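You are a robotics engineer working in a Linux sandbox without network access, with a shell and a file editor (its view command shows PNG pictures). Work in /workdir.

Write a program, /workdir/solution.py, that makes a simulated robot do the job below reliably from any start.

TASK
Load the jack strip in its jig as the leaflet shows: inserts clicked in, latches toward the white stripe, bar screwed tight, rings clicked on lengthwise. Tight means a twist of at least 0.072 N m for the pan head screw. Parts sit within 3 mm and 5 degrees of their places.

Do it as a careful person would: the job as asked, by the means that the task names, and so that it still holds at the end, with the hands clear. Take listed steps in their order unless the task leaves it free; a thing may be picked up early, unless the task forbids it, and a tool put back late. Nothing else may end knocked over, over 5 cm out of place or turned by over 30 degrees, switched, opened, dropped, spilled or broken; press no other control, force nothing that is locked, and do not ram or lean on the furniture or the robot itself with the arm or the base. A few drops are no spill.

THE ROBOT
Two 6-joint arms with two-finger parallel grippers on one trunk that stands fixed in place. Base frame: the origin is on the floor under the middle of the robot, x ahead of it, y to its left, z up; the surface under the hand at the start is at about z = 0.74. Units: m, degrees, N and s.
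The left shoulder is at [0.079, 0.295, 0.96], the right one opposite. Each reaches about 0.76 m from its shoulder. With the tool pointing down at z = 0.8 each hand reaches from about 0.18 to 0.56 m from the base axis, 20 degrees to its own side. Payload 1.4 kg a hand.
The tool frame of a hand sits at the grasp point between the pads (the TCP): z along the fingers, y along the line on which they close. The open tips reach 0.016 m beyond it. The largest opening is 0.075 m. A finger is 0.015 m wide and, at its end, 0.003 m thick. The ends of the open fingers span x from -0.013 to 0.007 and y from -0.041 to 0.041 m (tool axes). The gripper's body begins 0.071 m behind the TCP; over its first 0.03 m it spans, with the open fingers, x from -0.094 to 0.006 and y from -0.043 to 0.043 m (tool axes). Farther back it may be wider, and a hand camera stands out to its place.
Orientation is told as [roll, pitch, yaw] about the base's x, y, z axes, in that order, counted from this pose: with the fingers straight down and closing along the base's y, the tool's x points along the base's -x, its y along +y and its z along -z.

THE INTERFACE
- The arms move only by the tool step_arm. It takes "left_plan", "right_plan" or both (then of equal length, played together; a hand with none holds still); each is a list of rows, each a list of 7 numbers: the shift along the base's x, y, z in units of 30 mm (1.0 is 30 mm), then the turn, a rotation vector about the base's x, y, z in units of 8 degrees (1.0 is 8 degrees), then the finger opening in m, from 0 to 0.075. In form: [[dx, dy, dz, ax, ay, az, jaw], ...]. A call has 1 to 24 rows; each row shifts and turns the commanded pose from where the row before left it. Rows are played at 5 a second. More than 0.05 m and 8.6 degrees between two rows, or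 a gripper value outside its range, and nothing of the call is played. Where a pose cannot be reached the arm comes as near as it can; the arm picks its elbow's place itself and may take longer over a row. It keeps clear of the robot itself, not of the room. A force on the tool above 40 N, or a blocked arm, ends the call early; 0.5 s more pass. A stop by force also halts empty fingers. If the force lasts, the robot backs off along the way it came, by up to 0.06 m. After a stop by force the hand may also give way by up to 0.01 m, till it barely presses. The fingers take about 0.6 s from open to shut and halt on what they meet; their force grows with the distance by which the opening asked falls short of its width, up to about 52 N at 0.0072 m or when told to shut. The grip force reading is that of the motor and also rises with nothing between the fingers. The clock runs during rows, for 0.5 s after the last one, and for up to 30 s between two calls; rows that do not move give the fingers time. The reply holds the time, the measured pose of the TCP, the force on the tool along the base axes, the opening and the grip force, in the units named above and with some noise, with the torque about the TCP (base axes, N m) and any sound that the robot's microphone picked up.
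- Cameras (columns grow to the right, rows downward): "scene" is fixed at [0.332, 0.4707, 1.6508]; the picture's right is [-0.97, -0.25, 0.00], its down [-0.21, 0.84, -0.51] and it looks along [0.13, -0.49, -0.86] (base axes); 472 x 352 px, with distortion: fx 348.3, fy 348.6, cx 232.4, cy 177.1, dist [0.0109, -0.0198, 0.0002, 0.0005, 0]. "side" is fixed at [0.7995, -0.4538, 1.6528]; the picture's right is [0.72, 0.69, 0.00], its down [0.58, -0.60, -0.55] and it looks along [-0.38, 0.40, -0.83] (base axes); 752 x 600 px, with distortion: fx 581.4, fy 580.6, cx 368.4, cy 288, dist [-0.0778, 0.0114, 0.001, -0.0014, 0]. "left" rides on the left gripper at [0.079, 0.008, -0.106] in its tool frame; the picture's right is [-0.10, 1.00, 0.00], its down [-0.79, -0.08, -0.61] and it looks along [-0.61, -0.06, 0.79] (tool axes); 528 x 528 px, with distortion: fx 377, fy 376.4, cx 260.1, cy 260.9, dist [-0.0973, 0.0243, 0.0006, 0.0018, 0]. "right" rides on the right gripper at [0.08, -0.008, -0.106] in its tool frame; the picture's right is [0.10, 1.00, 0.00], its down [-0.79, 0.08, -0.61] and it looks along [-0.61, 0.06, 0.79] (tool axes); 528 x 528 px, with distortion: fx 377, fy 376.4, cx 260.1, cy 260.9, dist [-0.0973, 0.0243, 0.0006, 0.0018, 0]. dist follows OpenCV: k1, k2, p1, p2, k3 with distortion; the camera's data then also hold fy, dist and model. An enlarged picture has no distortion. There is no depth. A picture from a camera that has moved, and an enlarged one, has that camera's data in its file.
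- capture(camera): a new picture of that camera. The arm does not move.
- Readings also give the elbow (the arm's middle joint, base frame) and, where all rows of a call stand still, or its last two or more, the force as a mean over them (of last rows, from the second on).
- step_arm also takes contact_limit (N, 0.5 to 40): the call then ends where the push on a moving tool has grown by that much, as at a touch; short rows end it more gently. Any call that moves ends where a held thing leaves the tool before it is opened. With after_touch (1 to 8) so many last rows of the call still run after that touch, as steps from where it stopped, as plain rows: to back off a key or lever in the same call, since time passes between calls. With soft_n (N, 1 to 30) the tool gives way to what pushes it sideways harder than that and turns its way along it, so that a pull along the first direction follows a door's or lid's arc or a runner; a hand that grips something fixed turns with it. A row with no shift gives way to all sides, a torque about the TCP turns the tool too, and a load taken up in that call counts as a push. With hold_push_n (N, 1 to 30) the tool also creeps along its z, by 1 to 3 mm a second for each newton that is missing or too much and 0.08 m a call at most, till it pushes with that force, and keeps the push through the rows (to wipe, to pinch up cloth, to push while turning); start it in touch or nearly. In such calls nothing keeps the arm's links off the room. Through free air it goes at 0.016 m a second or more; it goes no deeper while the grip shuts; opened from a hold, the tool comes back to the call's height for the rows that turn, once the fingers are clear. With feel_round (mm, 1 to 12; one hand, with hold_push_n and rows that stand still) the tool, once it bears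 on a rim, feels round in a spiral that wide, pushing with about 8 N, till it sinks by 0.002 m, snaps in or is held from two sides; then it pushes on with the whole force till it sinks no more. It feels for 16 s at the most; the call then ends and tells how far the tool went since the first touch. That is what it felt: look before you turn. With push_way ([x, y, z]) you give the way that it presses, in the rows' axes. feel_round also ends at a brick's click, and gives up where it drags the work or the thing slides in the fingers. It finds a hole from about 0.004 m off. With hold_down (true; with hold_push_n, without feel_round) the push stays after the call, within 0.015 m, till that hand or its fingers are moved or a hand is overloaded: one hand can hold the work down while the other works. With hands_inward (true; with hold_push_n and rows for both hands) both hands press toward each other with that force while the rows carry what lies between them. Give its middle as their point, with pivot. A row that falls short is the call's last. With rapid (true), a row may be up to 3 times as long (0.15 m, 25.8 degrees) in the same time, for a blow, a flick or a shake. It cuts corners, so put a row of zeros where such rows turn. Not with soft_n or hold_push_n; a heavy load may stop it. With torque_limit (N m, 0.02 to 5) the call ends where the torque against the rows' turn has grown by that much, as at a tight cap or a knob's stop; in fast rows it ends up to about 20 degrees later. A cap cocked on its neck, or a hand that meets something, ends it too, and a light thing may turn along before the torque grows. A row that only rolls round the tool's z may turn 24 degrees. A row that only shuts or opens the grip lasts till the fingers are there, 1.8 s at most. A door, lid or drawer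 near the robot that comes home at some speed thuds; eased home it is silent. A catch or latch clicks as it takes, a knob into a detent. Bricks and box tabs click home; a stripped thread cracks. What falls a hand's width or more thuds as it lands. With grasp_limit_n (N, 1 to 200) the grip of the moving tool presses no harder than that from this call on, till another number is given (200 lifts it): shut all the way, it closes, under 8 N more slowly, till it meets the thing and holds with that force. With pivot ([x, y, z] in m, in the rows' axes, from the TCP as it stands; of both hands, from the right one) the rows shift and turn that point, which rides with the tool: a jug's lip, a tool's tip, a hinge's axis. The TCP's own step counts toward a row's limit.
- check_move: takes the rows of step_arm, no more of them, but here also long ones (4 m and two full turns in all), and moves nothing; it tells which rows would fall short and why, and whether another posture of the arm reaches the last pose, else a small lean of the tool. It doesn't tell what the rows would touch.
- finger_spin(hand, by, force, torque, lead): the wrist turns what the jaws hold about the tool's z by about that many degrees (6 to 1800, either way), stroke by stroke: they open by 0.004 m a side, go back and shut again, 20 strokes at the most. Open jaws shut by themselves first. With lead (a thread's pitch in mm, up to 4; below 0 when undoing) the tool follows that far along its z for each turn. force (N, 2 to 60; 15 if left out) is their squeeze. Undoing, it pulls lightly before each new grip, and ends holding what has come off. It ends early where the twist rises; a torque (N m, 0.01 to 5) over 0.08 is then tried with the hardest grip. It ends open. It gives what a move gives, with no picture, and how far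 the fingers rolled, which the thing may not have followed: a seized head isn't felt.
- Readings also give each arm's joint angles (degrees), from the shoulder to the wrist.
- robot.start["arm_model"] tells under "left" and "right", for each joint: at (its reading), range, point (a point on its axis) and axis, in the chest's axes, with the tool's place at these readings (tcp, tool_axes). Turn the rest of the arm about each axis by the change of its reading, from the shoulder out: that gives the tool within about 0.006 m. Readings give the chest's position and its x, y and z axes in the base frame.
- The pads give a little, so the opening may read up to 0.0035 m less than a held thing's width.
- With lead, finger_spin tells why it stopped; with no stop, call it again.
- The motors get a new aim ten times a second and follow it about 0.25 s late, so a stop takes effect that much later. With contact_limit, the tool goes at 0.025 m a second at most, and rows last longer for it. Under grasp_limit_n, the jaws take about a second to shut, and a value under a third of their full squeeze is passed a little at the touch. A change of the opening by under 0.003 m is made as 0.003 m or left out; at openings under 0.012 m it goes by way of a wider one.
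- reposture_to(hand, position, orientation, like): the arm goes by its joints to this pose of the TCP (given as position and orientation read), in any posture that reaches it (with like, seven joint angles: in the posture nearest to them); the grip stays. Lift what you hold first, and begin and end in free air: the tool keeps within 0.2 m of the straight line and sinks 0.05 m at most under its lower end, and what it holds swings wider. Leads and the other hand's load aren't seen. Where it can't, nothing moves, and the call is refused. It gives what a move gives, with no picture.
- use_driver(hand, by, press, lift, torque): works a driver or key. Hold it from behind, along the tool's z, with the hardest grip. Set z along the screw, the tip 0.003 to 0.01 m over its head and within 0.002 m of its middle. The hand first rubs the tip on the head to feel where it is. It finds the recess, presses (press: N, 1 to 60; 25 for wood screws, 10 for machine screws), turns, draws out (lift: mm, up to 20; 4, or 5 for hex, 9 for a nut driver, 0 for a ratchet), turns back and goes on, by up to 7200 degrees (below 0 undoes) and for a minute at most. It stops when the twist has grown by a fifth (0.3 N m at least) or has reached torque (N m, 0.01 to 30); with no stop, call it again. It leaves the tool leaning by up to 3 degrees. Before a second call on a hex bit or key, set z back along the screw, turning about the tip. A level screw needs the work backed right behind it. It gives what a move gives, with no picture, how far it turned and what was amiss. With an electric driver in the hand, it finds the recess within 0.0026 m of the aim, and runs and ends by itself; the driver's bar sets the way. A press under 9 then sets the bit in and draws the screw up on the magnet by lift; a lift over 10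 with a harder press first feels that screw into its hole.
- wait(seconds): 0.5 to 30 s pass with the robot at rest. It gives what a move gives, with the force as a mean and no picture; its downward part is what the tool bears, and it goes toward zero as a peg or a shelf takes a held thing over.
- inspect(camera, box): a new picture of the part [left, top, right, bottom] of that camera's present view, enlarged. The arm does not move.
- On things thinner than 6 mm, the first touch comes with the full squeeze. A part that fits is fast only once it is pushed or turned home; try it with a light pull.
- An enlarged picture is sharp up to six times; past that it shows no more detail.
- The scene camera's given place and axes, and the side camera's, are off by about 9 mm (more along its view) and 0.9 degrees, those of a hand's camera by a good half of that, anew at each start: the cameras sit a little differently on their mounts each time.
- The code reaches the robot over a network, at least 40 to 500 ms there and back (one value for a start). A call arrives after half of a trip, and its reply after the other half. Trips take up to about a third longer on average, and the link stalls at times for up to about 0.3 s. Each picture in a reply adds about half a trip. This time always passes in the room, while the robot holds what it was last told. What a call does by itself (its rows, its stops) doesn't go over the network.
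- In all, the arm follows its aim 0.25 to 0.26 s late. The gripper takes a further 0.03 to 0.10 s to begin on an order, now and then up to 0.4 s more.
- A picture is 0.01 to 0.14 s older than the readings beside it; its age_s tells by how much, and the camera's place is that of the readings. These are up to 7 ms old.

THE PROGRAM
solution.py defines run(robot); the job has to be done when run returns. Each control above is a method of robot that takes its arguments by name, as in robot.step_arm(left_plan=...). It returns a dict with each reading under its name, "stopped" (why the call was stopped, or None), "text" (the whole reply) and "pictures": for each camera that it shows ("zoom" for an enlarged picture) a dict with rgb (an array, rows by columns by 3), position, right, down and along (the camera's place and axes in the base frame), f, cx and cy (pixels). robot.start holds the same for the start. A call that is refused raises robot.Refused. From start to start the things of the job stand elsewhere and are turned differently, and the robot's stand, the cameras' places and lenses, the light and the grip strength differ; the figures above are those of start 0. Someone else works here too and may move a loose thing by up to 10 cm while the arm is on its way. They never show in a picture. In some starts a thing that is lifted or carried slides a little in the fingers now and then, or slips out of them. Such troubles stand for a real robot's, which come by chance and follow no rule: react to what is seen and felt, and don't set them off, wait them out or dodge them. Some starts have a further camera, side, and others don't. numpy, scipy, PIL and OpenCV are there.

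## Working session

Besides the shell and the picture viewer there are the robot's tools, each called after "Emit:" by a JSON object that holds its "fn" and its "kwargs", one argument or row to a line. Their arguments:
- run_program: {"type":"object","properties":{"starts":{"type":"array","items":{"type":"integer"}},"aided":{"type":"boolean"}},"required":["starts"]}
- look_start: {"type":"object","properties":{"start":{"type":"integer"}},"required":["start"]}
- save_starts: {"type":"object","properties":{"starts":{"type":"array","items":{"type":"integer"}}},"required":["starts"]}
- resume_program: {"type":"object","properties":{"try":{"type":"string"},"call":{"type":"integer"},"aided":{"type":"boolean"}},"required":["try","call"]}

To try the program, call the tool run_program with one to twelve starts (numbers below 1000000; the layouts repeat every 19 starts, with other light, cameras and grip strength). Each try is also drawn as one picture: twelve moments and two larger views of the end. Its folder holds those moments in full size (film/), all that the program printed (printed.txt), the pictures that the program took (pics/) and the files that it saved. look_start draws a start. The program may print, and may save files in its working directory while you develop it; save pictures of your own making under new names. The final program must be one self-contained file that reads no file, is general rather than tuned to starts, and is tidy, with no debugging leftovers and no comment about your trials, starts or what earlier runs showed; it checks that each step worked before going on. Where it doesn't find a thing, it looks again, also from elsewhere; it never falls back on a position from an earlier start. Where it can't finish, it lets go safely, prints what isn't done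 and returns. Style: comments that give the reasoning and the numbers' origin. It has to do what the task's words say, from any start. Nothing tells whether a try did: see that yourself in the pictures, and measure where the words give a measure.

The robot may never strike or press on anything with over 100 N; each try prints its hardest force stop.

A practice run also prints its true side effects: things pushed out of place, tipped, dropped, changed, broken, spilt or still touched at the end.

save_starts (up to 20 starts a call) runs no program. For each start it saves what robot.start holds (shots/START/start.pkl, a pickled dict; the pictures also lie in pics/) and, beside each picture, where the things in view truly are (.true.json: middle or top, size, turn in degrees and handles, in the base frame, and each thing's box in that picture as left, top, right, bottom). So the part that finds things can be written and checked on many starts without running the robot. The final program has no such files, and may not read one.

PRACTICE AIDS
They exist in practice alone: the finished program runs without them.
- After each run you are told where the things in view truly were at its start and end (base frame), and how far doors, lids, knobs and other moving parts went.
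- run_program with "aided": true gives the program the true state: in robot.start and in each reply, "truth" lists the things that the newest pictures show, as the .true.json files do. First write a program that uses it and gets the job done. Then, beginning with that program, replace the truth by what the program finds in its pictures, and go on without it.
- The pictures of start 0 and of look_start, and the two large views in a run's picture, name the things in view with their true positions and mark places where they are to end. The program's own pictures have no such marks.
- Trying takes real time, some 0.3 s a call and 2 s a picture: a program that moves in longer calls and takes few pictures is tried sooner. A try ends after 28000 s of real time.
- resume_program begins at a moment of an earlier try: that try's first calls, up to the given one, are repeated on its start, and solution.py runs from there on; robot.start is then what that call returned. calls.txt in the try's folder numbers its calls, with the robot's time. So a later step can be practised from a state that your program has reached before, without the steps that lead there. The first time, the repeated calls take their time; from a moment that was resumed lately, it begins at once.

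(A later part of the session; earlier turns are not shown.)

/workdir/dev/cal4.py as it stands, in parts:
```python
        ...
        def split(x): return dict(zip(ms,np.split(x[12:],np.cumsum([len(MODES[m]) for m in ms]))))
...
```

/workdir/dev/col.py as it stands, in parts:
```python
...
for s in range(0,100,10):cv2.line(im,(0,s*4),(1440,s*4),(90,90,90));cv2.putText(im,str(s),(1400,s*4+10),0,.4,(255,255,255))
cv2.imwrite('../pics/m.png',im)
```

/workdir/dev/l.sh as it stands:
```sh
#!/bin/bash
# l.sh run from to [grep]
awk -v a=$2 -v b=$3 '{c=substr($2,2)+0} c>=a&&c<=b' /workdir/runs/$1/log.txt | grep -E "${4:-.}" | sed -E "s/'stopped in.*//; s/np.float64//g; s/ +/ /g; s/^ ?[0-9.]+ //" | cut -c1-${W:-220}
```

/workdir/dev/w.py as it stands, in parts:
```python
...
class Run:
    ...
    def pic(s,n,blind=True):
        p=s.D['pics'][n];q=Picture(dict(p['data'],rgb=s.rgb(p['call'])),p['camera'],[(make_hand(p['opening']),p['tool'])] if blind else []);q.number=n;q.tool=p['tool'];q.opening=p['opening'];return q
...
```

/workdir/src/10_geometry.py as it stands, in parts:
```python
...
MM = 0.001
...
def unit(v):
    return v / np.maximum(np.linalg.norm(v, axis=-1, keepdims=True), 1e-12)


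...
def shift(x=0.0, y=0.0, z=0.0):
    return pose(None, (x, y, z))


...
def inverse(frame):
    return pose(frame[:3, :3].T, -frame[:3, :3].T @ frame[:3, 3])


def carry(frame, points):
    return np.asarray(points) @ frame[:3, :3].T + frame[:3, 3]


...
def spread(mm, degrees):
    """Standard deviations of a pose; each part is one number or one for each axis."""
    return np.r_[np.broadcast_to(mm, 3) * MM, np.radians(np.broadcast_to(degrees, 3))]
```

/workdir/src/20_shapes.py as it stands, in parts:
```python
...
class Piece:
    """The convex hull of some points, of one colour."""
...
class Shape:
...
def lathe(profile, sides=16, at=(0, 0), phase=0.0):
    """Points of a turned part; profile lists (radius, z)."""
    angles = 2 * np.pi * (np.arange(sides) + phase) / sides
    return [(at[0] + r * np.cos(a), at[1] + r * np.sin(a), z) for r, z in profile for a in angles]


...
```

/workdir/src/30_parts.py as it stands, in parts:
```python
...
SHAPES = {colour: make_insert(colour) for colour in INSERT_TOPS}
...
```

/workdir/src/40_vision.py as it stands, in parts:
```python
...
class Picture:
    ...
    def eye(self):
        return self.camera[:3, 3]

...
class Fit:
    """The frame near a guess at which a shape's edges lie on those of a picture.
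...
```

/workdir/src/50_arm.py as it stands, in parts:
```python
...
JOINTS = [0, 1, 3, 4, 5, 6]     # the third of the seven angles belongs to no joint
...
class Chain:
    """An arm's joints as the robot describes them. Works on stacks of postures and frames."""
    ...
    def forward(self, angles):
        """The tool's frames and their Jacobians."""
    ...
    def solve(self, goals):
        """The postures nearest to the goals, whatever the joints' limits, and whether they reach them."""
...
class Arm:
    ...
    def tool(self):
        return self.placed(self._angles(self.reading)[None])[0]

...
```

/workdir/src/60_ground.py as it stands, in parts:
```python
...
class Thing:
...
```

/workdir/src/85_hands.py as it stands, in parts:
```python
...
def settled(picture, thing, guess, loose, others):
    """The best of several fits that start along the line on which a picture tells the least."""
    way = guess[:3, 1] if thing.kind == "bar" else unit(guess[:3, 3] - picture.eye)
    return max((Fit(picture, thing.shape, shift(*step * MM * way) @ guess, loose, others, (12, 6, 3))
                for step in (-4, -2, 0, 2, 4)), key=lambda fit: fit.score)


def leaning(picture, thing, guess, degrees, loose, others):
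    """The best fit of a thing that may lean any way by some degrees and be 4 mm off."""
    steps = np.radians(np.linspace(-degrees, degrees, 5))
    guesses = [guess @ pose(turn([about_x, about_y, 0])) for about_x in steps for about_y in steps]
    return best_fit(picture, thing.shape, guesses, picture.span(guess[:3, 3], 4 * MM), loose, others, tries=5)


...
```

```bash
cd /workdir/dev && W=200 ./l.sh 014_start27 352 400 ; W=200 ./l.sh 014_start25 410 430 | grep -v TRUE
```

```text
c352 TRUE pan head screw [0.505, 0.111, 0.806] -113.00 0
c352 mv l 3 [ 4. 110.1 57.4] lag [ 1.3 0.7 1.3 -0. -0.4 0.1] F [1.7 0. 1.8] T [0.0, 0.01, 0.0] jaw 17.60 0.00 
c353 mv l 9 [ -0. 113.8 56. ] lag [-0. 1.8 0.1 0.2 0. -0.2] F [ 8. -0.4 3.2] T [0.09, 0.03, -0.03] jaw 17.90 1.20 
c354 fit tie p160 strip [ 2. -0.5 -0.3 -0.1 0. 0.1] 0.62 [ 1.71 -0.47 -0.38]
c355 fit spot p162 screw [ -0.3 111.3 31.8 1.2 0.6 -0.2] 0.45 [-0.26 -0.74 -0.23 1.21 0.61 -0.23]
c356 mv l 1 [ -3. 113.6 83.7] lag [-1.3 1.2 -2.6 0.3 0.4 -0.2] F [-1.1 -0.2 -1.7] T [0.0, -0.02, -0.02] jaw 17.60 0.10 
c356 take screw 14.99 left 9.00 [ 0. -35. -32.]
c356 travel left height 30.10
c357 mv l 34 [ 63.8 275.7 33.8] lag [-22.7 -40.6 3.4 -7.7 10.9 17.4] F [4.5 0.5 0.4] T [0.05, 0.11, 0.06] jaw 20.60 0.00 
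c358 mv l 34 [ 85.7 316.4 30.3] lag [-1.6 0.7 0.3 0.2 0.1 0.5] F [1.7 0. 0.4] T [-0.03, 0.03, 0.05] jaw 20.60 0.10 
c359 fit tie p163 holder [ 96.9 334.8 -12.6 0.1 0. 179.7] 0.70 [ 2.54 -1.72 0.04]
c360 fit spot p165 screw [ 94.1 311.1 -18.3 0. -0. 178.2] 0.51 [-0.11 -0.35 -0.01 0.07 0.09 -0.07]
c361 mv l 2 [ 84.2 316.5 14.4] lag [-3. 1.2 -0.6 0.1 0.1 0.5] F [-4.8 -1. 1.3] T [-0.01, 0.07, 0.04] jaw 20.60 0.00 
c362 mv l 2 [ 86.7 316. 5.6] lag [-2.5 1.3 -1.1 0.1 0.1 0.6] F [-4. 0. 2.4] T [0.02, 0.09, 0.01] jaw 20.60 0.10 
c362 at grip [-0.51 0.71 0.55 0.07 0.08 0.35]
c363 TRUE pan head screw [0.601, 0.31, 0.757] -91.00 15
c363 mv l 3 [ 87. 316.2 6.2] lag [ 0.2 0.2 0.6 -0.2 -0.3 -0. ] F [5.1 0.6 2.4] T [-0.03, 0.06, 0.01] jaw 0.00 45.70 
c363 gripped [-0.3 0.9 1.13 -0.08 -0.18 0.35]
c364 TRUE pan head screw [0.6, 0.31, 0.757] -75.00 0
c364 mv l 3 [ 85.6 316.7 5.2] lag [-1.4 0.5 -1. -0. 0.1 0. ] F [ 3.5 0. -0.2] T [-0.01, 0.02, -0.02] jaw 13.00 0.10 
c365 mv l 2 [ 86.4 316.2 6.9] lag [-1.2 0.3 -3.3 -0. 0.1 0. ] F [ 0.8 0.1 -2.3] T [0.02, -0.03, -0.01] jaw 13.00 0.00 
c366 mv l 3 [ 86.9 316.5 30.7] lag [-1. 0.6 -2.8 -0.1 -0. 0. ] F [ 3.5 0.9 -3. ] T [0.02, -0.06, -0.02] jaw 13.00 0.00 
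c410 fit spot p169 screw [ 0.3 111.5 32.3 1.3 -0.3 0.1] 0.44 [ 0.32 -0.54 0.14 1.31 -0.31 0.09]
c411 mv l 1 [ -0.8 110.6 81.8] lag [-3. -2.1 -4.2 -0.5 0.6 0.1] F [ 1.5 -0.4 -2.6] T [-0.06, -0.03, -0.03] jaw 17.50 0.10 
c411 take screw 13.20 left 9.00 [ 0. -35. -16.]
c411 travel left height 30.84
c412 mv l 31 [ 74.4 292.8 27.7] lag [-10.2 -20.5 -3.9 -5.1 4.9 7.7] F [-2.2 -0.4 -1.2] T [0.05, 0.04, 0.08] jaw 20.50 0.10 
c413 mv l 31 [ 83.7 311.7 27.5] lag [-0.9 -1.4 -3.5 -0.1 0.6 0.5] F [ 3.8 -0.2 -0.1] T [0.0, 0.05, 0.02] jaw 20.50 0.10 
c414 fit tie p170 holder [ 93.7 336.9 -12.4 -0.2 0. 179.8] 0.69 [ 1.14 1. -0.44]
c415 fit spot p172 screw [ 92.8 310.4 -17.8 -0.7 -0.4 178.9] 0.50 [ 0.35 -0.48 -0.34 0.27 -0.27 0.02]
c416 mv l 2 [ 85.7 311.1 14.2] lag [ 0.9 -1.5 -1.3 -0.2 0.3 0.3] F [ 0.1 -0.6 2.4] T [-0.02, 0.07, 0.01] jaw 20.50 0.00 
c417 mv l 2 [ 84.8 312.7 6.9] lag [ 0.4 -0.5 -0.9 -0.2 0.4 0.4] F [2. 0. 2.] T [0.04, 0.09, 0.03] jaw 20.50 0.00 
c418 mv l 1 [ 82.6 313. 4.8] lag [-1.8 -0.2 -2.3 0.1 0.6 0.4] F [ 3.5 -0.7 -0.5] T [-0.01, 0.04, 0.03] jaw 20.50 0.10 
c419 mv l 1 [ 84.5 313.1 5.6] lag [-1.2 0.2 -1.8 0.2 0.4 0.5] F [-4.1 -0.9 1.5] T [0.03, 0.05, -0.02] jaw 20.50 0.00 
c420 mv l 1 [ 84.6 312.9 5.5] lag [-1.2 0.3 -1.8 0.3 0.3 0.5] F [-3.9 -1. 1.6] T [0.0, 0.03, 0.01] jaw 20.50 0.00 
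c420 at grip [-0.23 0.39 0.05 0.23 -0.07 0.11]
c421 mv l 3 [ 85.4 312.6 7.1] lag [ 0.8 -0.3 1.6 -0.2 -0.3 -0.2] F [-3. 0.9 5.2] T [0.02, 0.06, 0.02] jaw 0.00 45.40 
c421 gripped [ 0.58 0.09 1.62 0.05 -0.33 -0.04]
c422 mv l 3 [ 84.3 312.3 6. ] lag [-1.1 -0.3 -1.1 0. 0.1 0.3] F [-2.5 0.2 2. ] T [-0.04, 0.01, 0.04] jaw 13.00 0.00 
c423 mv l 2 [ 84.9 313.1 7.8] lag [-1.1 0.4 -3.4 0. 0.1 0.5] F [-2. 0.2 -1.4] T [0.02, -0.08, 0.03] jaw 13.00 0.20 
c424 mv l 3 [ 85.4 313.4 30.4] lag [-0.9 0.9 -4.1 0.1 0.3 0.4] F [ 2.3 -0.1 -1.7] T [0.0, -0.02, 0.01] jaw 13.00 0.00 
```

```bash
cd /workdir/dev
python3 - <<'E'
from w import *
R=Run('014_start27')
for c in (141,166): print(R.D['calls'][c-1][2]['text'].split('chest axes')[-1][:900],'\n--', R.D['calls'][c-1][2].keys())
R=Run('014_start25')
for i,(n,k,r) in enumerate(R.D['calls']):
    if 'hold_push_n' in k: print(i+1,r['text'])
E
grep -h -B1 -A1 "reposture" ../runs/010_start25/log.txt | cut -c1-200 | head -12;  grep -h -A9 "hold_push" ../runs/010_start2*/log.txt | grep mv | sed -E 's/ +/ /g; s/ T \[[^]]*\]//' | cut -c1-250 | grep -A3 "feel_round': 3} \["
```

```text
: [[1.0, 0.0, 0.0001], [0.0, 1.0, 0.0001], [-0.0001, -0.0001, 1.0]] 
-- dict_keys(['stopped', 'text', 'clock', 'left_position', 'left_orientation', 'left_contact_force', 'left_mean force', 'left_ft_torque', 'left_opening', 'left_grasp_force', 'left_joint angles', 'left_elbow', 'right_position', 'right_orientation', 'right_contact_force', 'right_mean force', 'right_ft_torque', 'right_opening', 'right_grasp_force', 'right_joint angles', 'right_elbow', "left joints allow a turn about the tool's z of", 'the left tool went since the first touch', 'chest position', 'chest axes', 'truth', 'pictures'])
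: [[1.0, 0.0, 0.0001], [0.0, 1.0, 0.0], [-0.0001, 0.0, 1.0]]
stopped in row 6 (left hand): the torque grew by the amount asked; the commanded pose is now the measured one 
-- dict_keys(['stopped', 'text', 'clock', 'left_position', 'left_orientation', 'left_contact_force', 'left_ft_torque', 'left_opening', 'left_grasp_force', 'left_joint angles', 'left_elbow', 'right_position', 'right_orientation', 'right_contact_force', 'right_ft_torque', 'right_opening', 'right_grasp_force', 'right_joint angles', 'right_elbow', "left joints allow a turn about the tool's z of", 'chest position', 'chest axes', 'stopped in row 6 (left hand)', 'truth', 'pictures'])
153 clock: 274.4
left_position: [0.5036, 0.1072, 0.8265]
left_orientation: [18.9, -2.7, -108.2]
left_contact_force: [-1.6, -0.9, 9.4]
left_mean force: [-3.08, 0.13, 8.62]
left_ft_torque: [0.06, 0.1, 0.08]
left_opening: 0.0078
left_grasp_force: 59.6
left_joint angles: [28.9, 38.5, 0.0, 91.3, 31.1, 90.9, -79.0]
left_elbow: [0.221, 0.2112, 1.1661]
right_position: [0.2131, -0.4423, 0.9502]
right_orientation: [0.7, 2.5, -31.8]
right_contact_force: [-0.6, 0.7, 0.1]
right_mean force: [0.02, 0.0, 0.03]
right_ft_torque: [0.03, -0.03, -0.03]
right_opening: 0.0751
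right_grasp_force: 0.0
right_joint angles: [-41.2, -1.5, 0.0, 113.3, 70.7, 89.7, -9.4]
right_elbow: [0.07, -0.3092, 1.2241]
left joints allow a turn about the tool's z of: [30.0, -200.0]
the left tool went since the first touch: [-0.0001, 0.0001, -0.0001]
chest position: [-0.0003, -0.0001, 0.9602]
chest axes: [[1.0, 0.0, 0.0002], [0.0, 1.0, 0.0001], [-0.0002, -0.0001, 1.0]]
 214.4 c123   fit latch p57 blue [ 0.3 87.2 -6.5 -0.3 -1.5 -0.3] 0.17
 216.3 c124   mv l 0 [ 0.4 89.6 46.4] lag [ 0.6  0.2  0.5 -0.  -0.1  0. ] F [ 0.6 -0.3 -0.7] T [-0.01, 0.01, -0.01] jaw 26.20 0.10 reposture  
 216.3 c124 take blue 0.86 left 21.00 [ -0. -15. -82.]
--
 255.6 c153   fit latch p68 blue [ 0.3 29.8 -6.1  0.6 -0.1  0.6] 1.55
 257.5 c154   mv l 0 [ 1.2 32.3 50.1] lag [-0.5  0.  -0.7  0.   0.1  0.1] F [ 6.6 -3.9  1.7] T [0.02, 0.0, -0.01] jaw 25.90 0.10 reposture  
 257.5 c154 take blue 0.91 right 16.40 [  0. -15. 101.]
--
 315.5 c187   fit latch p80 blue [ -0.5 -29.3  -6.8   0.3   0.4   0.7] 1.75
 317.5 c188   mv r 0 [ -3.6 -30.7  42.5] lag [ 0.2 -0.1  0.4  0.1 -0.   0. ] F [-3.1 -2.8  0. ] T [0.03, 0.02, -0.03] jaw 21.30 0.10 reposture  
 317.5 c188 take red 7.31 left 21.00 [  1. -40.  63.]
--
```

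```bash
cd /workdir/dev && cat > k2.py <<'E'
from w import *
import re
import matplotlib; matplotlib.use('Agg'); import matplotlib.pyplot as plt
E
python3 k2.py 2>&1 | tail -1; cat > k2.py <<'E'
from w import *
import re
im=np.full((800,1200,3),255,np.uint8);cols=[(0,0,255),(0,160,0),(255,0,0),(0,150,200),(200,0,200),(0,0,0),(200,200,0)]
for ri,name in enumerate(sys.argv[1:]):
    R=Run(name);st=R.D['start'];A=[]
    ch={s:Chain(st,s) for s in('left','right')}
    for l in R.D['lines']:
        m=re.search(r' c(\d+) +mv (\w) (\d+) .*? lag \[(.*?)\]',l)
        if not m or int(m[3])>23 or 'hold_push' in l or 'stopped' in l: continue
        side='left' if m[2]=='l' else 'right';r=R.D['calls'][int(m[1])-1][2];lag=np.array(m[4].split(),float)/U
        q=np.radians(r[side+'_joint angles'])[JOINTS];J=ch[side].forward(q[None])[1][0]
        w=np.r_[r[side+'_contact_force'],r[side+'_ft_torque']]
        A.append(np.r_[np.degrees(np.linalg.solve(J,lag)),J.T@w])
    A=np.array(A)
    for j in range(6):
        x0,y0=200+400*(j%3),200+400*(j//3);sx,sy=(60,25) if j<3 else ((30,80) if j<5 else (60,500))
        cv2.line(im,(x0-190,y0),(x0+190,y0),(180,)*3);cv2.line(im,(x0,y0-190),(x0,y0+190),(180,)*3);cv2.putText(im,'j%d %gpx/deg %gpx/Nm'%(j+1,sx,sy),(x0-190,y0-170),0,.5,(0,0,0))
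        for a in A: cv2.circle(im,(int(x0+np.clip(a[j]*sx,-195,195)),int(y0-np.clip(a[6+j]*sy,-195,195))),2,cols[ri],-1)
cv2.imwrite('../pics/m.png',im)
E
python3 k2.py 012_start25 012_start27 010_start25 010_start27 014_start27
```

```text
ModuleNotFoundError: No module named 'matplotlib'
```

View /workdir/pics/m.png

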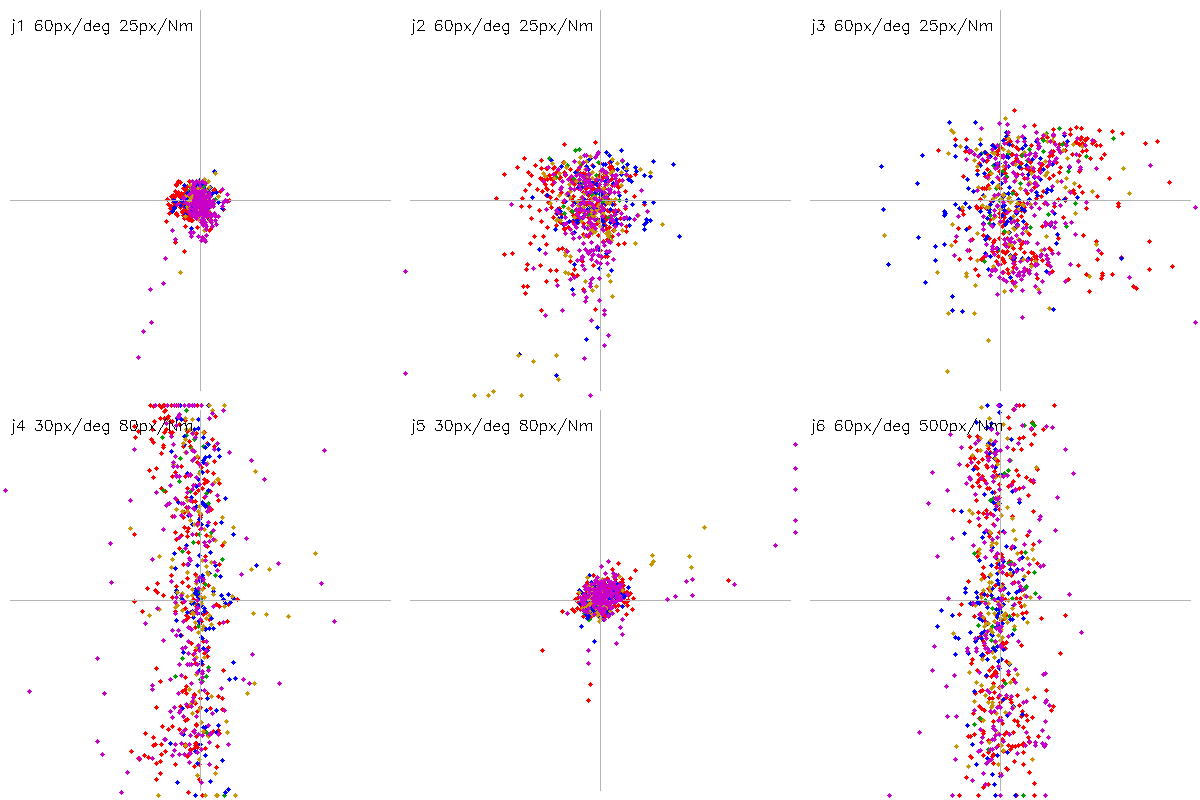

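```bash
cd /workdir/dev && for s in 25 27; do grep -E "take|mv| felt" ../runs/010_start$s/log.txt | grep -B1 -A5 "hold_push" | sed -E "s/ +/ /g; s/ T \[[^]]*\]//; s/\{'hold.*\}/PUSH/; s/stopped in row.*measured one \[/STOP/; s/'the .* tool went since the first touch//; s/'stopped.*//; s/^ ?([0-9.]+) /\1 /" | cut -c1-190 ; done | head -90
```

```text
204.7 c114 mv l 5 [ 0.5 88.9 30.4] lag [-1.8 2.9 7.9 0.5 -0.2 0.4] F [ 5.4 -4.5 11. ] jaw 20.00 58.70 
209.3 c116 mv l 11 [ 0.1 88.5 29.5] lag [-2. 3.5 5.5 0.4 -0.7 0.4] F [-7.5 3.8 3.9] jaw 20.00 59.50 PUSH STOP: [-0.0002, 0.0003, -0.0034]', 'heard: snap', 
209.3 c117 felt [ 0.13 -0.18 1.15 -0.21 -1.51 -0.19]
211.1 c119 mv l 3 [-0. 87.9 28.8] lag [ 0.6 1.1 -0.1 -0.1 0.2 0. ] F [-7.4 3.3 3.5] jaw 20.00 58.90 
212.9 c120 mv l 3 [-0. 87.7 29.4] lag [ 0.6 0.9 0.6 -0.1 0.1 -0.1] F [ 1.4 -0.8 -0.1] jaw 26.20 0.10 
214.4 c121 mv l 4 [-1. 88.2 47.5] lag [-1. 0.4 -6.3 0. 0.4 -0. ] F [-4.5 2.7 -1.2] jaw 26.20 0.00 
216.3 c124 mv l 0 [ 0.4 89.6 46.4] lag [ 0.6 0.2 0.5 -0. -0.1 0. ] F [ 0.6 -0.3 -0.7] jaw 26.20 0.10 reposture 
--
241.5 c145 mv l 2 [ 1.5 33.9 38.2] lag [ 2.1 -0.7 1.5 0.2 -0.3 -0.1] F [-3.6 1.6 1.6] jaw 20.00 59.60 
250.5 c146 mv l 11 [ 0.8 31.6 29.7] lag [ 1.3 -3. -7.2 0.8 0.4 0.2] F [-8.7 4.3 2. ] jaw 20.00 58.90 PUSH STOP: [0.0003, -0.0003, -0.0048]', 'heard: snap', 
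250.5 c147 felt [0.12 0.44 0.95 0.67 0.03 0.64]
252.7 c149 mv l 3 [ 0.9 32.9 30.3] lag [ 0.7 0.7 -0.5 -0.1 0.1 -0. ] F [-6.3 4.8 3.5] jaw 20.00 59.00 
254.2 c150 mv l 3 [ 0.9 33.2 29. ] lag [ 0.7 1.1 -1.8 -0.1 0.1 -0. ] F [-0.2 0.2 2. ] jaw 25.90 0.10 
255.6 c151 mv l 4 [ 2.3 33. 51.7] lag [ 1.4 0.2 -3.6 -0.1 -0.2 0.1] F [-6.3 4.1 -1.7] jaw 25.90 0.10 
257.5 c154 mv l 0 [ 1.2 32.3 50.1] lag [-0.5 0. -0.7 0. 0.1 0.1] F [ 6.6 -3.9 1.7] jaw 25.90 0.10 reposture 
--
295.7 c178 mv r 5 [ -3.5 -29.3 29.5] lag [ 1.1 0.9 9.4 0.4 -0.3 0.3] F [ 3. 2.3 13.2] jaw 15.40 59.10 
310.8 c180 mv r 11 [ -1.9 -30.2 28.2] lag [ 2.1 0.1 6.7 0.4 -0.1 0.9] F [3.3 2.7 4.7] jaw 15.40 59.10 PUSH STOP: [0.0002, 0.0, -0.0041]', 'heard: snap', 
310.8 c181 felt [-0.55 -0.04 0.49 0.29 0.47 0.77]
312.6 c183 mv r 3 [ -2.7 -29.6 26.5] lag [ 0.3 -0. -0.1 -0. -0. 0. ] F [1.7 1. 3.7] jaw 15.40 58.70 
314.0 c184 mv r 3 [ -2.8 -30. 24.9] lag [ 0.2 -0.4 -1.7 -0.1 0.2 -0. ] F [-1.2 -0.6 2. ] jaw 21.30 0.00 
315.5 c185 mv r 4 [ -3.6 -29.6 43.6] lag [-1.1 -0. -7.8 -0.3 0.4 0. ] F [ 2.5 0.9 -2.8] jaw 21.30 0.00 
317.5 c188 mv r 0 [ -3.6 -30.7 42.5] lag [ 0.2 -0.1 0.4 0.1 -0. 0. ] F [-3.1 -2.8 0. ] jaw 21.30 0.10 reposture 
--
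350.9 c205 mv l 2 [ 0.6 -1.7 34. ] lag [-2.5 -1.6 2. 0. 0.1 -0.6] F [-8.6 3.4 2.1] jaw 20.00 59.50 
354.8 c206 mv l 11 [ 0.4 -2.1 26.1] lag [-2.9 -1.8 -6. -1.9 1.6 -0.6] F [ 5.4 -1. 5.1] jaw 20.00 58.60 PUSH STOP: [0.0008, 0.0008, -0.0057]', 'heard: snap', 
354.8 c207 felt [ 0.04 0.48 1.28 -2.11 1.38 -0.04]
357.2 c209 mv l 3 [ 1.9 0.2 27.1] lag [ 0.9 0.6 -0.7 -0.1 0. -0. ] F [3.5 0. 4.7] jaw 20.00 59.00 
358.6 c210 mv l 3 [ 1.5 0.3 25.9] lag [ 0.5 0.7 -2. 0.2 0. -0. ] F [0.1 0.5 1.9] jaw 25.90 0.10 
360.1 c211 mv l 4 [ 1.9 1.2 45.9] lag [-0. 1. -6.4 0.4 0.4 0.1] F [ 1.5 -0.8 -2.4] jaw 25.90 0.10 
362.2 c214 mv l 0 [ 0.4 -0.1 43.5] lag [-0.1 0. -0.4 0. 0. 0. ] F [ 0.1 0.1 -0.6] jaw 25.90 0.00 reposture 
--
423.3 c250 mv l 5 [ 0.6 70.1 32.4] lag [ 0.7 1.2 11.9 0.3 -0.3 -0. ] F [-1.5 -0.6 15. ] jaw 20.00 59.20 
437.0 c252 mv l 11 [ 0.7 68.5 33.2] lag [ 0.9 0.6 10.9 0.8 -0.8 0.2] F [-8.4 3.5 1.6] jaw 20.00 59.10 PUSH STOP: [-0.0003, -0.0002, -0.0035]', 'heard: snap', 
437.0 c253 felt [ 0.28 0.35 1.48 1.44 -0.62 -0.16]
438.8 c255 mv l 3 [ 0.6 68.6 30.9] lag [ 0.8 1. 0.1 -0.1 0.1 -0. ] F [-6.6 4.3 2.2] jaw 20.00 59.50 
440.6 c256 mv l 3 [ 0.4 68.3 31.1] lag [ 0.5 0.7 0.3 -0.1 0.1 -0. ] F [ 1.1 -1.3 1.3] jaw 25.90 0.10 
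442.0 c257 mv l 4 [ 1.4 68.3 54.5] lag [ 0.8 -0.3 -1.3 -0.3 0.1 0.1] F [-7.6 4.6 0. ] jaw 25.90 0.00 
443.9 c260 mv l 0 [ 1.6 67.9 54.4] lag [ 0.1 -0.3 0.4 -0. -0.1 0. ] F [ 0.2 -0.4 0.7] jaw 25.90 0.10 reposture 
--
480.3 c285 mv r 2 [ -2.5 -69.1 34.7] lag [ 1.6 -3.3 -2. -0.8 0.1 -0.3] F [-4.8 -2.6 -1.5] jaw 15.40 58.60 
485.5 c286 mv r 11 [ -3. -69.5 26.1] lag [ 1. -3.7 -10.6 -0.4 0.3 -0.3] F [0.3 0.7 2.7] jaw 15.40 58.60 PUSH STOP: [0.0002, -0.0002, -0.0044]', 'heard: snap', 
485.5 c287 felt [-0.67 -0.06 0.45 0.31 1.1 0.28]
487.3 c289 mv r 3 [ -2.4 -68.7 27. ] lag [ 0. -0.2 -0.1 -0. -0. 0. ] F [0. 0.4 4.1] jaw 15.40 58.80 
488.7 c290 mv r 3 [ -2.7 -68.7 25. ] lag [-0.3 -0.2 -2. -0.1 0.2 -0. ] F [-6.6 -3.2 0.3] jaw 21.30 0.10 
490.1 c291 mv r 4 [ -2.8 -68.4 46.8] lag [-0.5 0.3 -5.1 -0.2 0.4 0.1] F [ 5.7 2.7 -1.8] jaw 21.30 0.10 
492.0 c294 mv r 0 [ -3.4 -68.4 45.3] lag [-0.4 0.3 -0.5 -0.1 0.1 -0. ] F [ 6.3 2.6 -0.2] jaw 21.30 0.00 reposture 
207.9 c107 mv l 6 [ 0.2 89.2 32.2] lag [-1.9 -0.1 8.3 0.1 -0.1 -0.1] F [ 0.6 -1.4 13.4] jaw 19.90 58.70 
222.7 c109 mv l 11 [ 0.3 88.5 31.2] lag [-1.9 -0.7 5.6 0.3 -0.2 -0.5] F [ 7.6 -5.2 6.1] jaw 19.90 59.30 PUSH STOP: [0.0001, 0.0, -0.0043]', 'heard: snap', 
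222.7 c110 felt [ 0.4 5.69 2.54 12.46 -1.1 -0.79]
225.2 c112 mv l 3 [ 0.3 88.3 31.3] lag [ 0.7 1.4 -0.3 0.1 -0.1 0. ] F [ 5. -3.2 5.5] jaw 19.90 58.80 
227.2 c113 mv l 3 [ 0. 88.1 31.9] lag [ 0.4 1.1 0.3 0.1 -0.1 0. ] F [ 2.2 -1.2 0.6] jaw 25.90 0.00 
228.7 c114 mv l 4 [ 0. 90.6 50. ] lag [-0.4 2.4 -6.3 0.1 0.3 0.1] F [-1.8 0.5 -1.7] jaw 25.90 0.10 
230.9 c117 mv l 0 [-0.6 89.7 45.3] lag [-0.6 -0.3 -1.1 0.1 0. 0. ] F [ 5.4 -2.5 0.1] jaw 25.90 0.00 reposture 
--
256.2 c133 mv l 3 [ 0.3 34.3 37.3] lag [-0.1 -0. 1.3 -0.1 0.1 -0.3] F [-8.4 5. 0.6] jaw 20.00 58.90 
273.5 c134 mv l 11 [ 1.8 37.3 30.8] lag [ 1.3 3.1 -5.3 -0.3 0.4 0.4] F [-7.9 3.3 8.3] jaw 20.00 59.50 PUSH [: [0.0001, 0.0002, -0.0028]']
273.5 c135 felt [ 0.07 0.71 3.7 -0.46 1.3 0.1 ]
275.9 c137 mv l 3 [ 1.5 34.6 32.5] lag [ 0.8 1.3 -0.3 -0. -0.1 -0. ] F [-7.6 3.3 9.8] jaw 20.00 59.30 
277.7 c138 mv l 3 [ 1.6 34.5 33.9] lag [ 0.9 1.2 1.1 -0.1 -0.2 0.1] F [-3.1 2.2 1.5] jaw 26.00 0.00 
279.2 c139 mv l 4 [ 3.6 35.9 48.3] lag [ 2. 1.4 -9.2 0. -0.4 -0.3] F [-3.4 1.6 -1.3] jaw 26.00 0.00 
281.5 c142 mv l 0 [ 3.2 35.8 46.2] lag [ 0.1 -0.3 0.1 0. 0. 0. ] F [ 1.1 -0.8 -0.2] jaw 26.00 0.10 reposture 
--
325.1 c168 mv r 5 [ -1.7 -30.1 29.9] lag [-0.1 -0.7 10.7 0.2 0.1 0.2] F [-1.5 -0.8 13.3] jaw 15.40 59.20 
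342.5 c170 mv r 11 [ -3.1 -26.1 30.2] lag [-1.9 3.1 8.8 -0.5 -0.1 0.2] F [-8. -6.8 8.8] jaw 15.40 58.50 PUSH [: [-0.0001, 0.0005, -0.0026]']
342.5 c171 felt [-0.61 -0.21 2.58 -0.81 0.78 -0.65]
344.6 c173 mv r 3 [ -1.6 -29.4 29.4] lag [ 0.4 0. -0. -0. -0. 0. ] F [-6.9 -5.7 8.9] jaw 15.40 59.20 
346.1 c174 mv r 3 [ -1.9 -27.9 23.2] lag [ 0.1 1.5 -6.1 0.2 0.1 -0.4] F [0.4 0.2 1.2] jaw 21.40 0.20 
347.7 c175 mv r 4 [ -2.3 -27.8 43.8] lag [ -0.7 1.6 -10.6 0.2 0.4 -0.1] F [-1.8 -1.7 -1.6] jaw 21.40 0.00 
350.0 c178 mv r 0 [ -3.1 -27.9 40.8] lag [ 0.2 -0.2 -0.2 0. -0.1 -0. ] F [ 0.7 0.2 -0.1] jaw 21.40 0.00 reposture 
--
391.5 c200 mv l 3 [ 1.2 -4.7 37.6] lag [ 1.9 -0.3 2.4 -0.1 -0.3 -0.1] F [ 1.2 -0.6 2.6] jaw 20.00 58.60 
395.4 c201 mv l 11 [ 1. -4.8 29.2] lag [ 1.7 -0.4 -6.1 -0. 0.1 0.3] F [ 7.4 -4.2 5.7] jaw 20.00 59.10 PUSH STOP: [0.0003, -0.0001, -0.0055]', 'heard: snap', 
395.4 c202 felt [ 0.21 -0.01 0.98 -1.1 -1.33 0.71]
398.1 c204 mv l 3 [-0.1 -4.9 30.2] lag [ 0.8 1.7 -0.2 -0. -0.1 -0. ] F [ 4.9 -2.4 4.9] jaw 20.00 59.00 
400.0 c205 mv l 3 [ 0.3 -4.8 30.8] lag [ 1.2 1.8 0.4 -0. -0.1 0.1] F [ 2.5 -1.2 1.5] jaw 26.00 0.00 
401.5 c206 mv l 4 [-0.7 -3.1 48.6] lag [-0.7 1.8 -6.6 0.1 0.1 0.2] F [ 0.4 -0.7 -1.8] jaw 26.00 0.00 
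403.9 c209 mv l 0 [-2.5 -3.7 45.1] lag [-0.6 0.7 -1.5 0.1 0.2 0. ] F [ 6.5 -5.6 -1.1] jaw 26.00 0.10 reposture 
--
477.7 c251 mv l 6 [ 0.8 74.9 26.4] lag [-2.4 9. 9.4 2. 0.8 1.1] F [ 1.4 5.9 18.8] jaw 20.00 59.10 
495.5 c253 mv l 11 [ 1.7 77.5 28.3] lag [-2. 10.1 9.9 -0.6 0.1 0.6] F [-7.7 1.8 10.4] jaw 20.00 59.00 PUSH [: [-0.0004, -0.0001, -0.0003]']
495.5 c254 felt [-1.36 9.01 -4.32 -1.2 0. 0.18]
497.8 c256 mv l 3 [ 1.3 76.3 27.6] lag [ 1. 1. -1. 0. -0.1 0. ] F [-4.8 1.1 8.9] jaw 20.00 58.50 
500.2 c257 mv l 3 [ 1.9 76.8 29.8] lag [ 1.7 1.5 1.2 -0.1 -0.2 0.3] F [ 1.6 0.6 -0.1] jaw 26.00 0.10 
501.8 c258 mv l 4 [ 0.4 78.2 42.2] lag [ -1.1 2.1 -10.4 0.5 -0.2 -0.5] F [ 0.7 -0.3 -2.9] jaw 26.00 0.00 
503.9 c261 mv l 0 [-0.3 77.6 39.5] lag [ 0. 0.2 -0.4 -0. 0.1 -0.1] F [ 0.9 -0.1 0. ] jaw 26.00 0.00 reposture 
--
537.8 c281 mv r 2 [ -2.2 -68.1 37.4] lag [-4.8 -0.3 5.8 -0.4 0.8 -0.2] F [1.1 0.2 4.5] jaw 15.40 59.30 
542.7 c282 mv r 11 [ -1.8 -69.4 30.9] lag [-4.4 -1.6 -0.7 -0.3 1. -0.1] F [6.8 3.9 7.1] jaw 15.40 59.40 PUSH STOP: [0.0001, 0.0, -0.0056]', 'heard: snap', 
542.7 c283 felt [-0.07 -0.81 5.49 -0.14 0.12 -0.11]
```

```bash
cd /workdir/dev && cat > s5.py <<'E'
from w import *
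data=[]
def add(tag,p,T,oth): data.append((tag,p,T,[(SHAPES[a],b) for a,b in oth if a in('holder','bar','strip')]))
for s in (25,27,29,30):
    R=Run(f'013_start{s}');F=[f for f in R.fits if f['tag'] in('holder','open','shut','up4','hard','up')]
    for i in (0,1,5,6,10): f=F[i];add(f['tag']+str(i),R.pic(f['pic']),f['frame']@shift(z=-.0099),f['others'])
for s in (25,27):
    R=Run(f'014_start{s}');F=[f for f in R.fits if f['kind']=='screw']
    for f in [f for f in F if f['tag']=='spot' and f['frame'][2,3]>.02][3:20:6]:
        p=R.pic(f['pic']);T=f['frame'];top=carry(T,(0,0,.013));w=unit(top-p.eye);k=-(top[:2]-(0,.112))@w[:2]/(w[:2]@w[:2]);add('post',p,shift(*k*w)@T,f['others'])
    H=[f for f in F if f['tag']=='held'];sp=[f for f in F if f['tag']=='spot'][0]
    import re
    l=[l for l in R.D['lines'] if 'fit held p%d '%H[0]['pic'] in l][0];mv=np.array(re.findall(r'\[(.*?)\]',l)[1].split(),float)/U
    hold=(inverse(R.pic(H[0]['pic']).tool)@H[0]['frame']);hold[:3,3]-=mv[:3]
    for f in H[:3:2]: p=R.pic(f['pic']);add('hand',p,p.tool@hold,f['others'])
def shape(v):
    hr,tr,rr,hh,ch,sr,L,tip=v;neck=9.9;top=neck+hh;z0=neck-L
    return Shape([Piece(lathe([(hr, neck), (hr, top - ch), (tr, top)], 20), "shiny"),Piece(lathe([(rr, neck + 1), (rr, top + 0.01)], 20), "recess"),
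                  Piece(lathe([(sr, z0+1), (sr, neck + 1)]), "shiny"),Piece(lathe([(tip, z0), (2.1, z0+1)]), "shiny")])
def loose(p,T,los):
    w=unit(T[:3,3]-p.eye);C=np.diag(spread(2,5)**2);C[:3,:3]+=np.outer(w,w)*((los*MM)**2-.002**2);return C
v=np.array([4.5,3.5,2.87,4.15,1.1,2.45,9.9,1.75]);t=Thing('screw',np.eye(4))
starts=[leaning(p,t,T,8,loose(p,T,.02),o).frame for _,p,T,o in data]
def score(v):
    S=shape(v);return np.mean([Fit(p,S,T,loose(p,T,.02),o,(4,),start=s).score for (_,p,T,o),s in zip(data,starts)])
def bias(v):
    S=shape(v);t.shape=S;out={}
    for (tag,p,T,o),s in zip(data,starts):
        f=settled(p,t,s,loose(p,T,3),o);out.setdefault(tag,[]).append((f.frame[:3,3]-T[:3,3])@unit(T[:3,3]-p.eye)*1e3)
    for k,x in out.items(): print('  ',k,np.array(x))
print(score(v));bias(v)
for it,h in enumerate((.05,.04,.03)):
    for i in range(8):
        d=np.eye(8)[i]*h*(2 if i in(4,5,7) else 1);a,b,c=score(v-d),score(v),score(v+d)
        v=v+d*(np.clip((c-a)/(2*(2*b-a-c)),-1.5,1.5) if 2*b>a+c else np.sign(c-a))
    print(v.round(3).tolist(),score(v),flush=True)
bias(v)
E
time python3 s5.py
```

```text
0.465970550211666
   holder0 [-1.84 -1.62 -1.78 -1.05]
   open1 [-1.57 -1.22 -1.76 -1.91]
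   holder5 [-1.4  -0.68 -1.44 -0.59]
   open6 [-0.76 -0.65 -0.57 -0.04]
   up10 [0.41 0.1  0.16 0.44]
   post [-1.82 -2.76 -2.35 -2.35 -2.41 -2.51]
   hand [-0.14  1.2  -1.14 -2.24]
[4.53, 3.575, 2.846, 4.119, 1.111, 2.502, 9.876, 1.746] 0.5074594266871444
[4.543, 3.635, 2.868, 4.101, 1.1, 2.496, 9.859, 1.745] 0.5192781997781741
[4.562, 3.65, 2.877, 4.096, 1.106, 2.497, 9.841, 1.788] 0.5220136815096432
   holder0 [-0.1  -0.57 -0.5  -0.65]
   open1 [-0.93 -0.93 -1.07 -1.05]
   holder5 [ 0.08 -0.03  0.32  0.41]
   open6 [0.83 0.57 0.37 1.23]
   up10 [0.43 0.03 0.22 0.6 ]
   post [-1.04 -1.06 -1.16 -1.06 -1.18 -1.38]
   hand [1.69 2.12 1.22 0.49]
real	1m4.293s
user	1m2.600s
sys	0m2.490s
```

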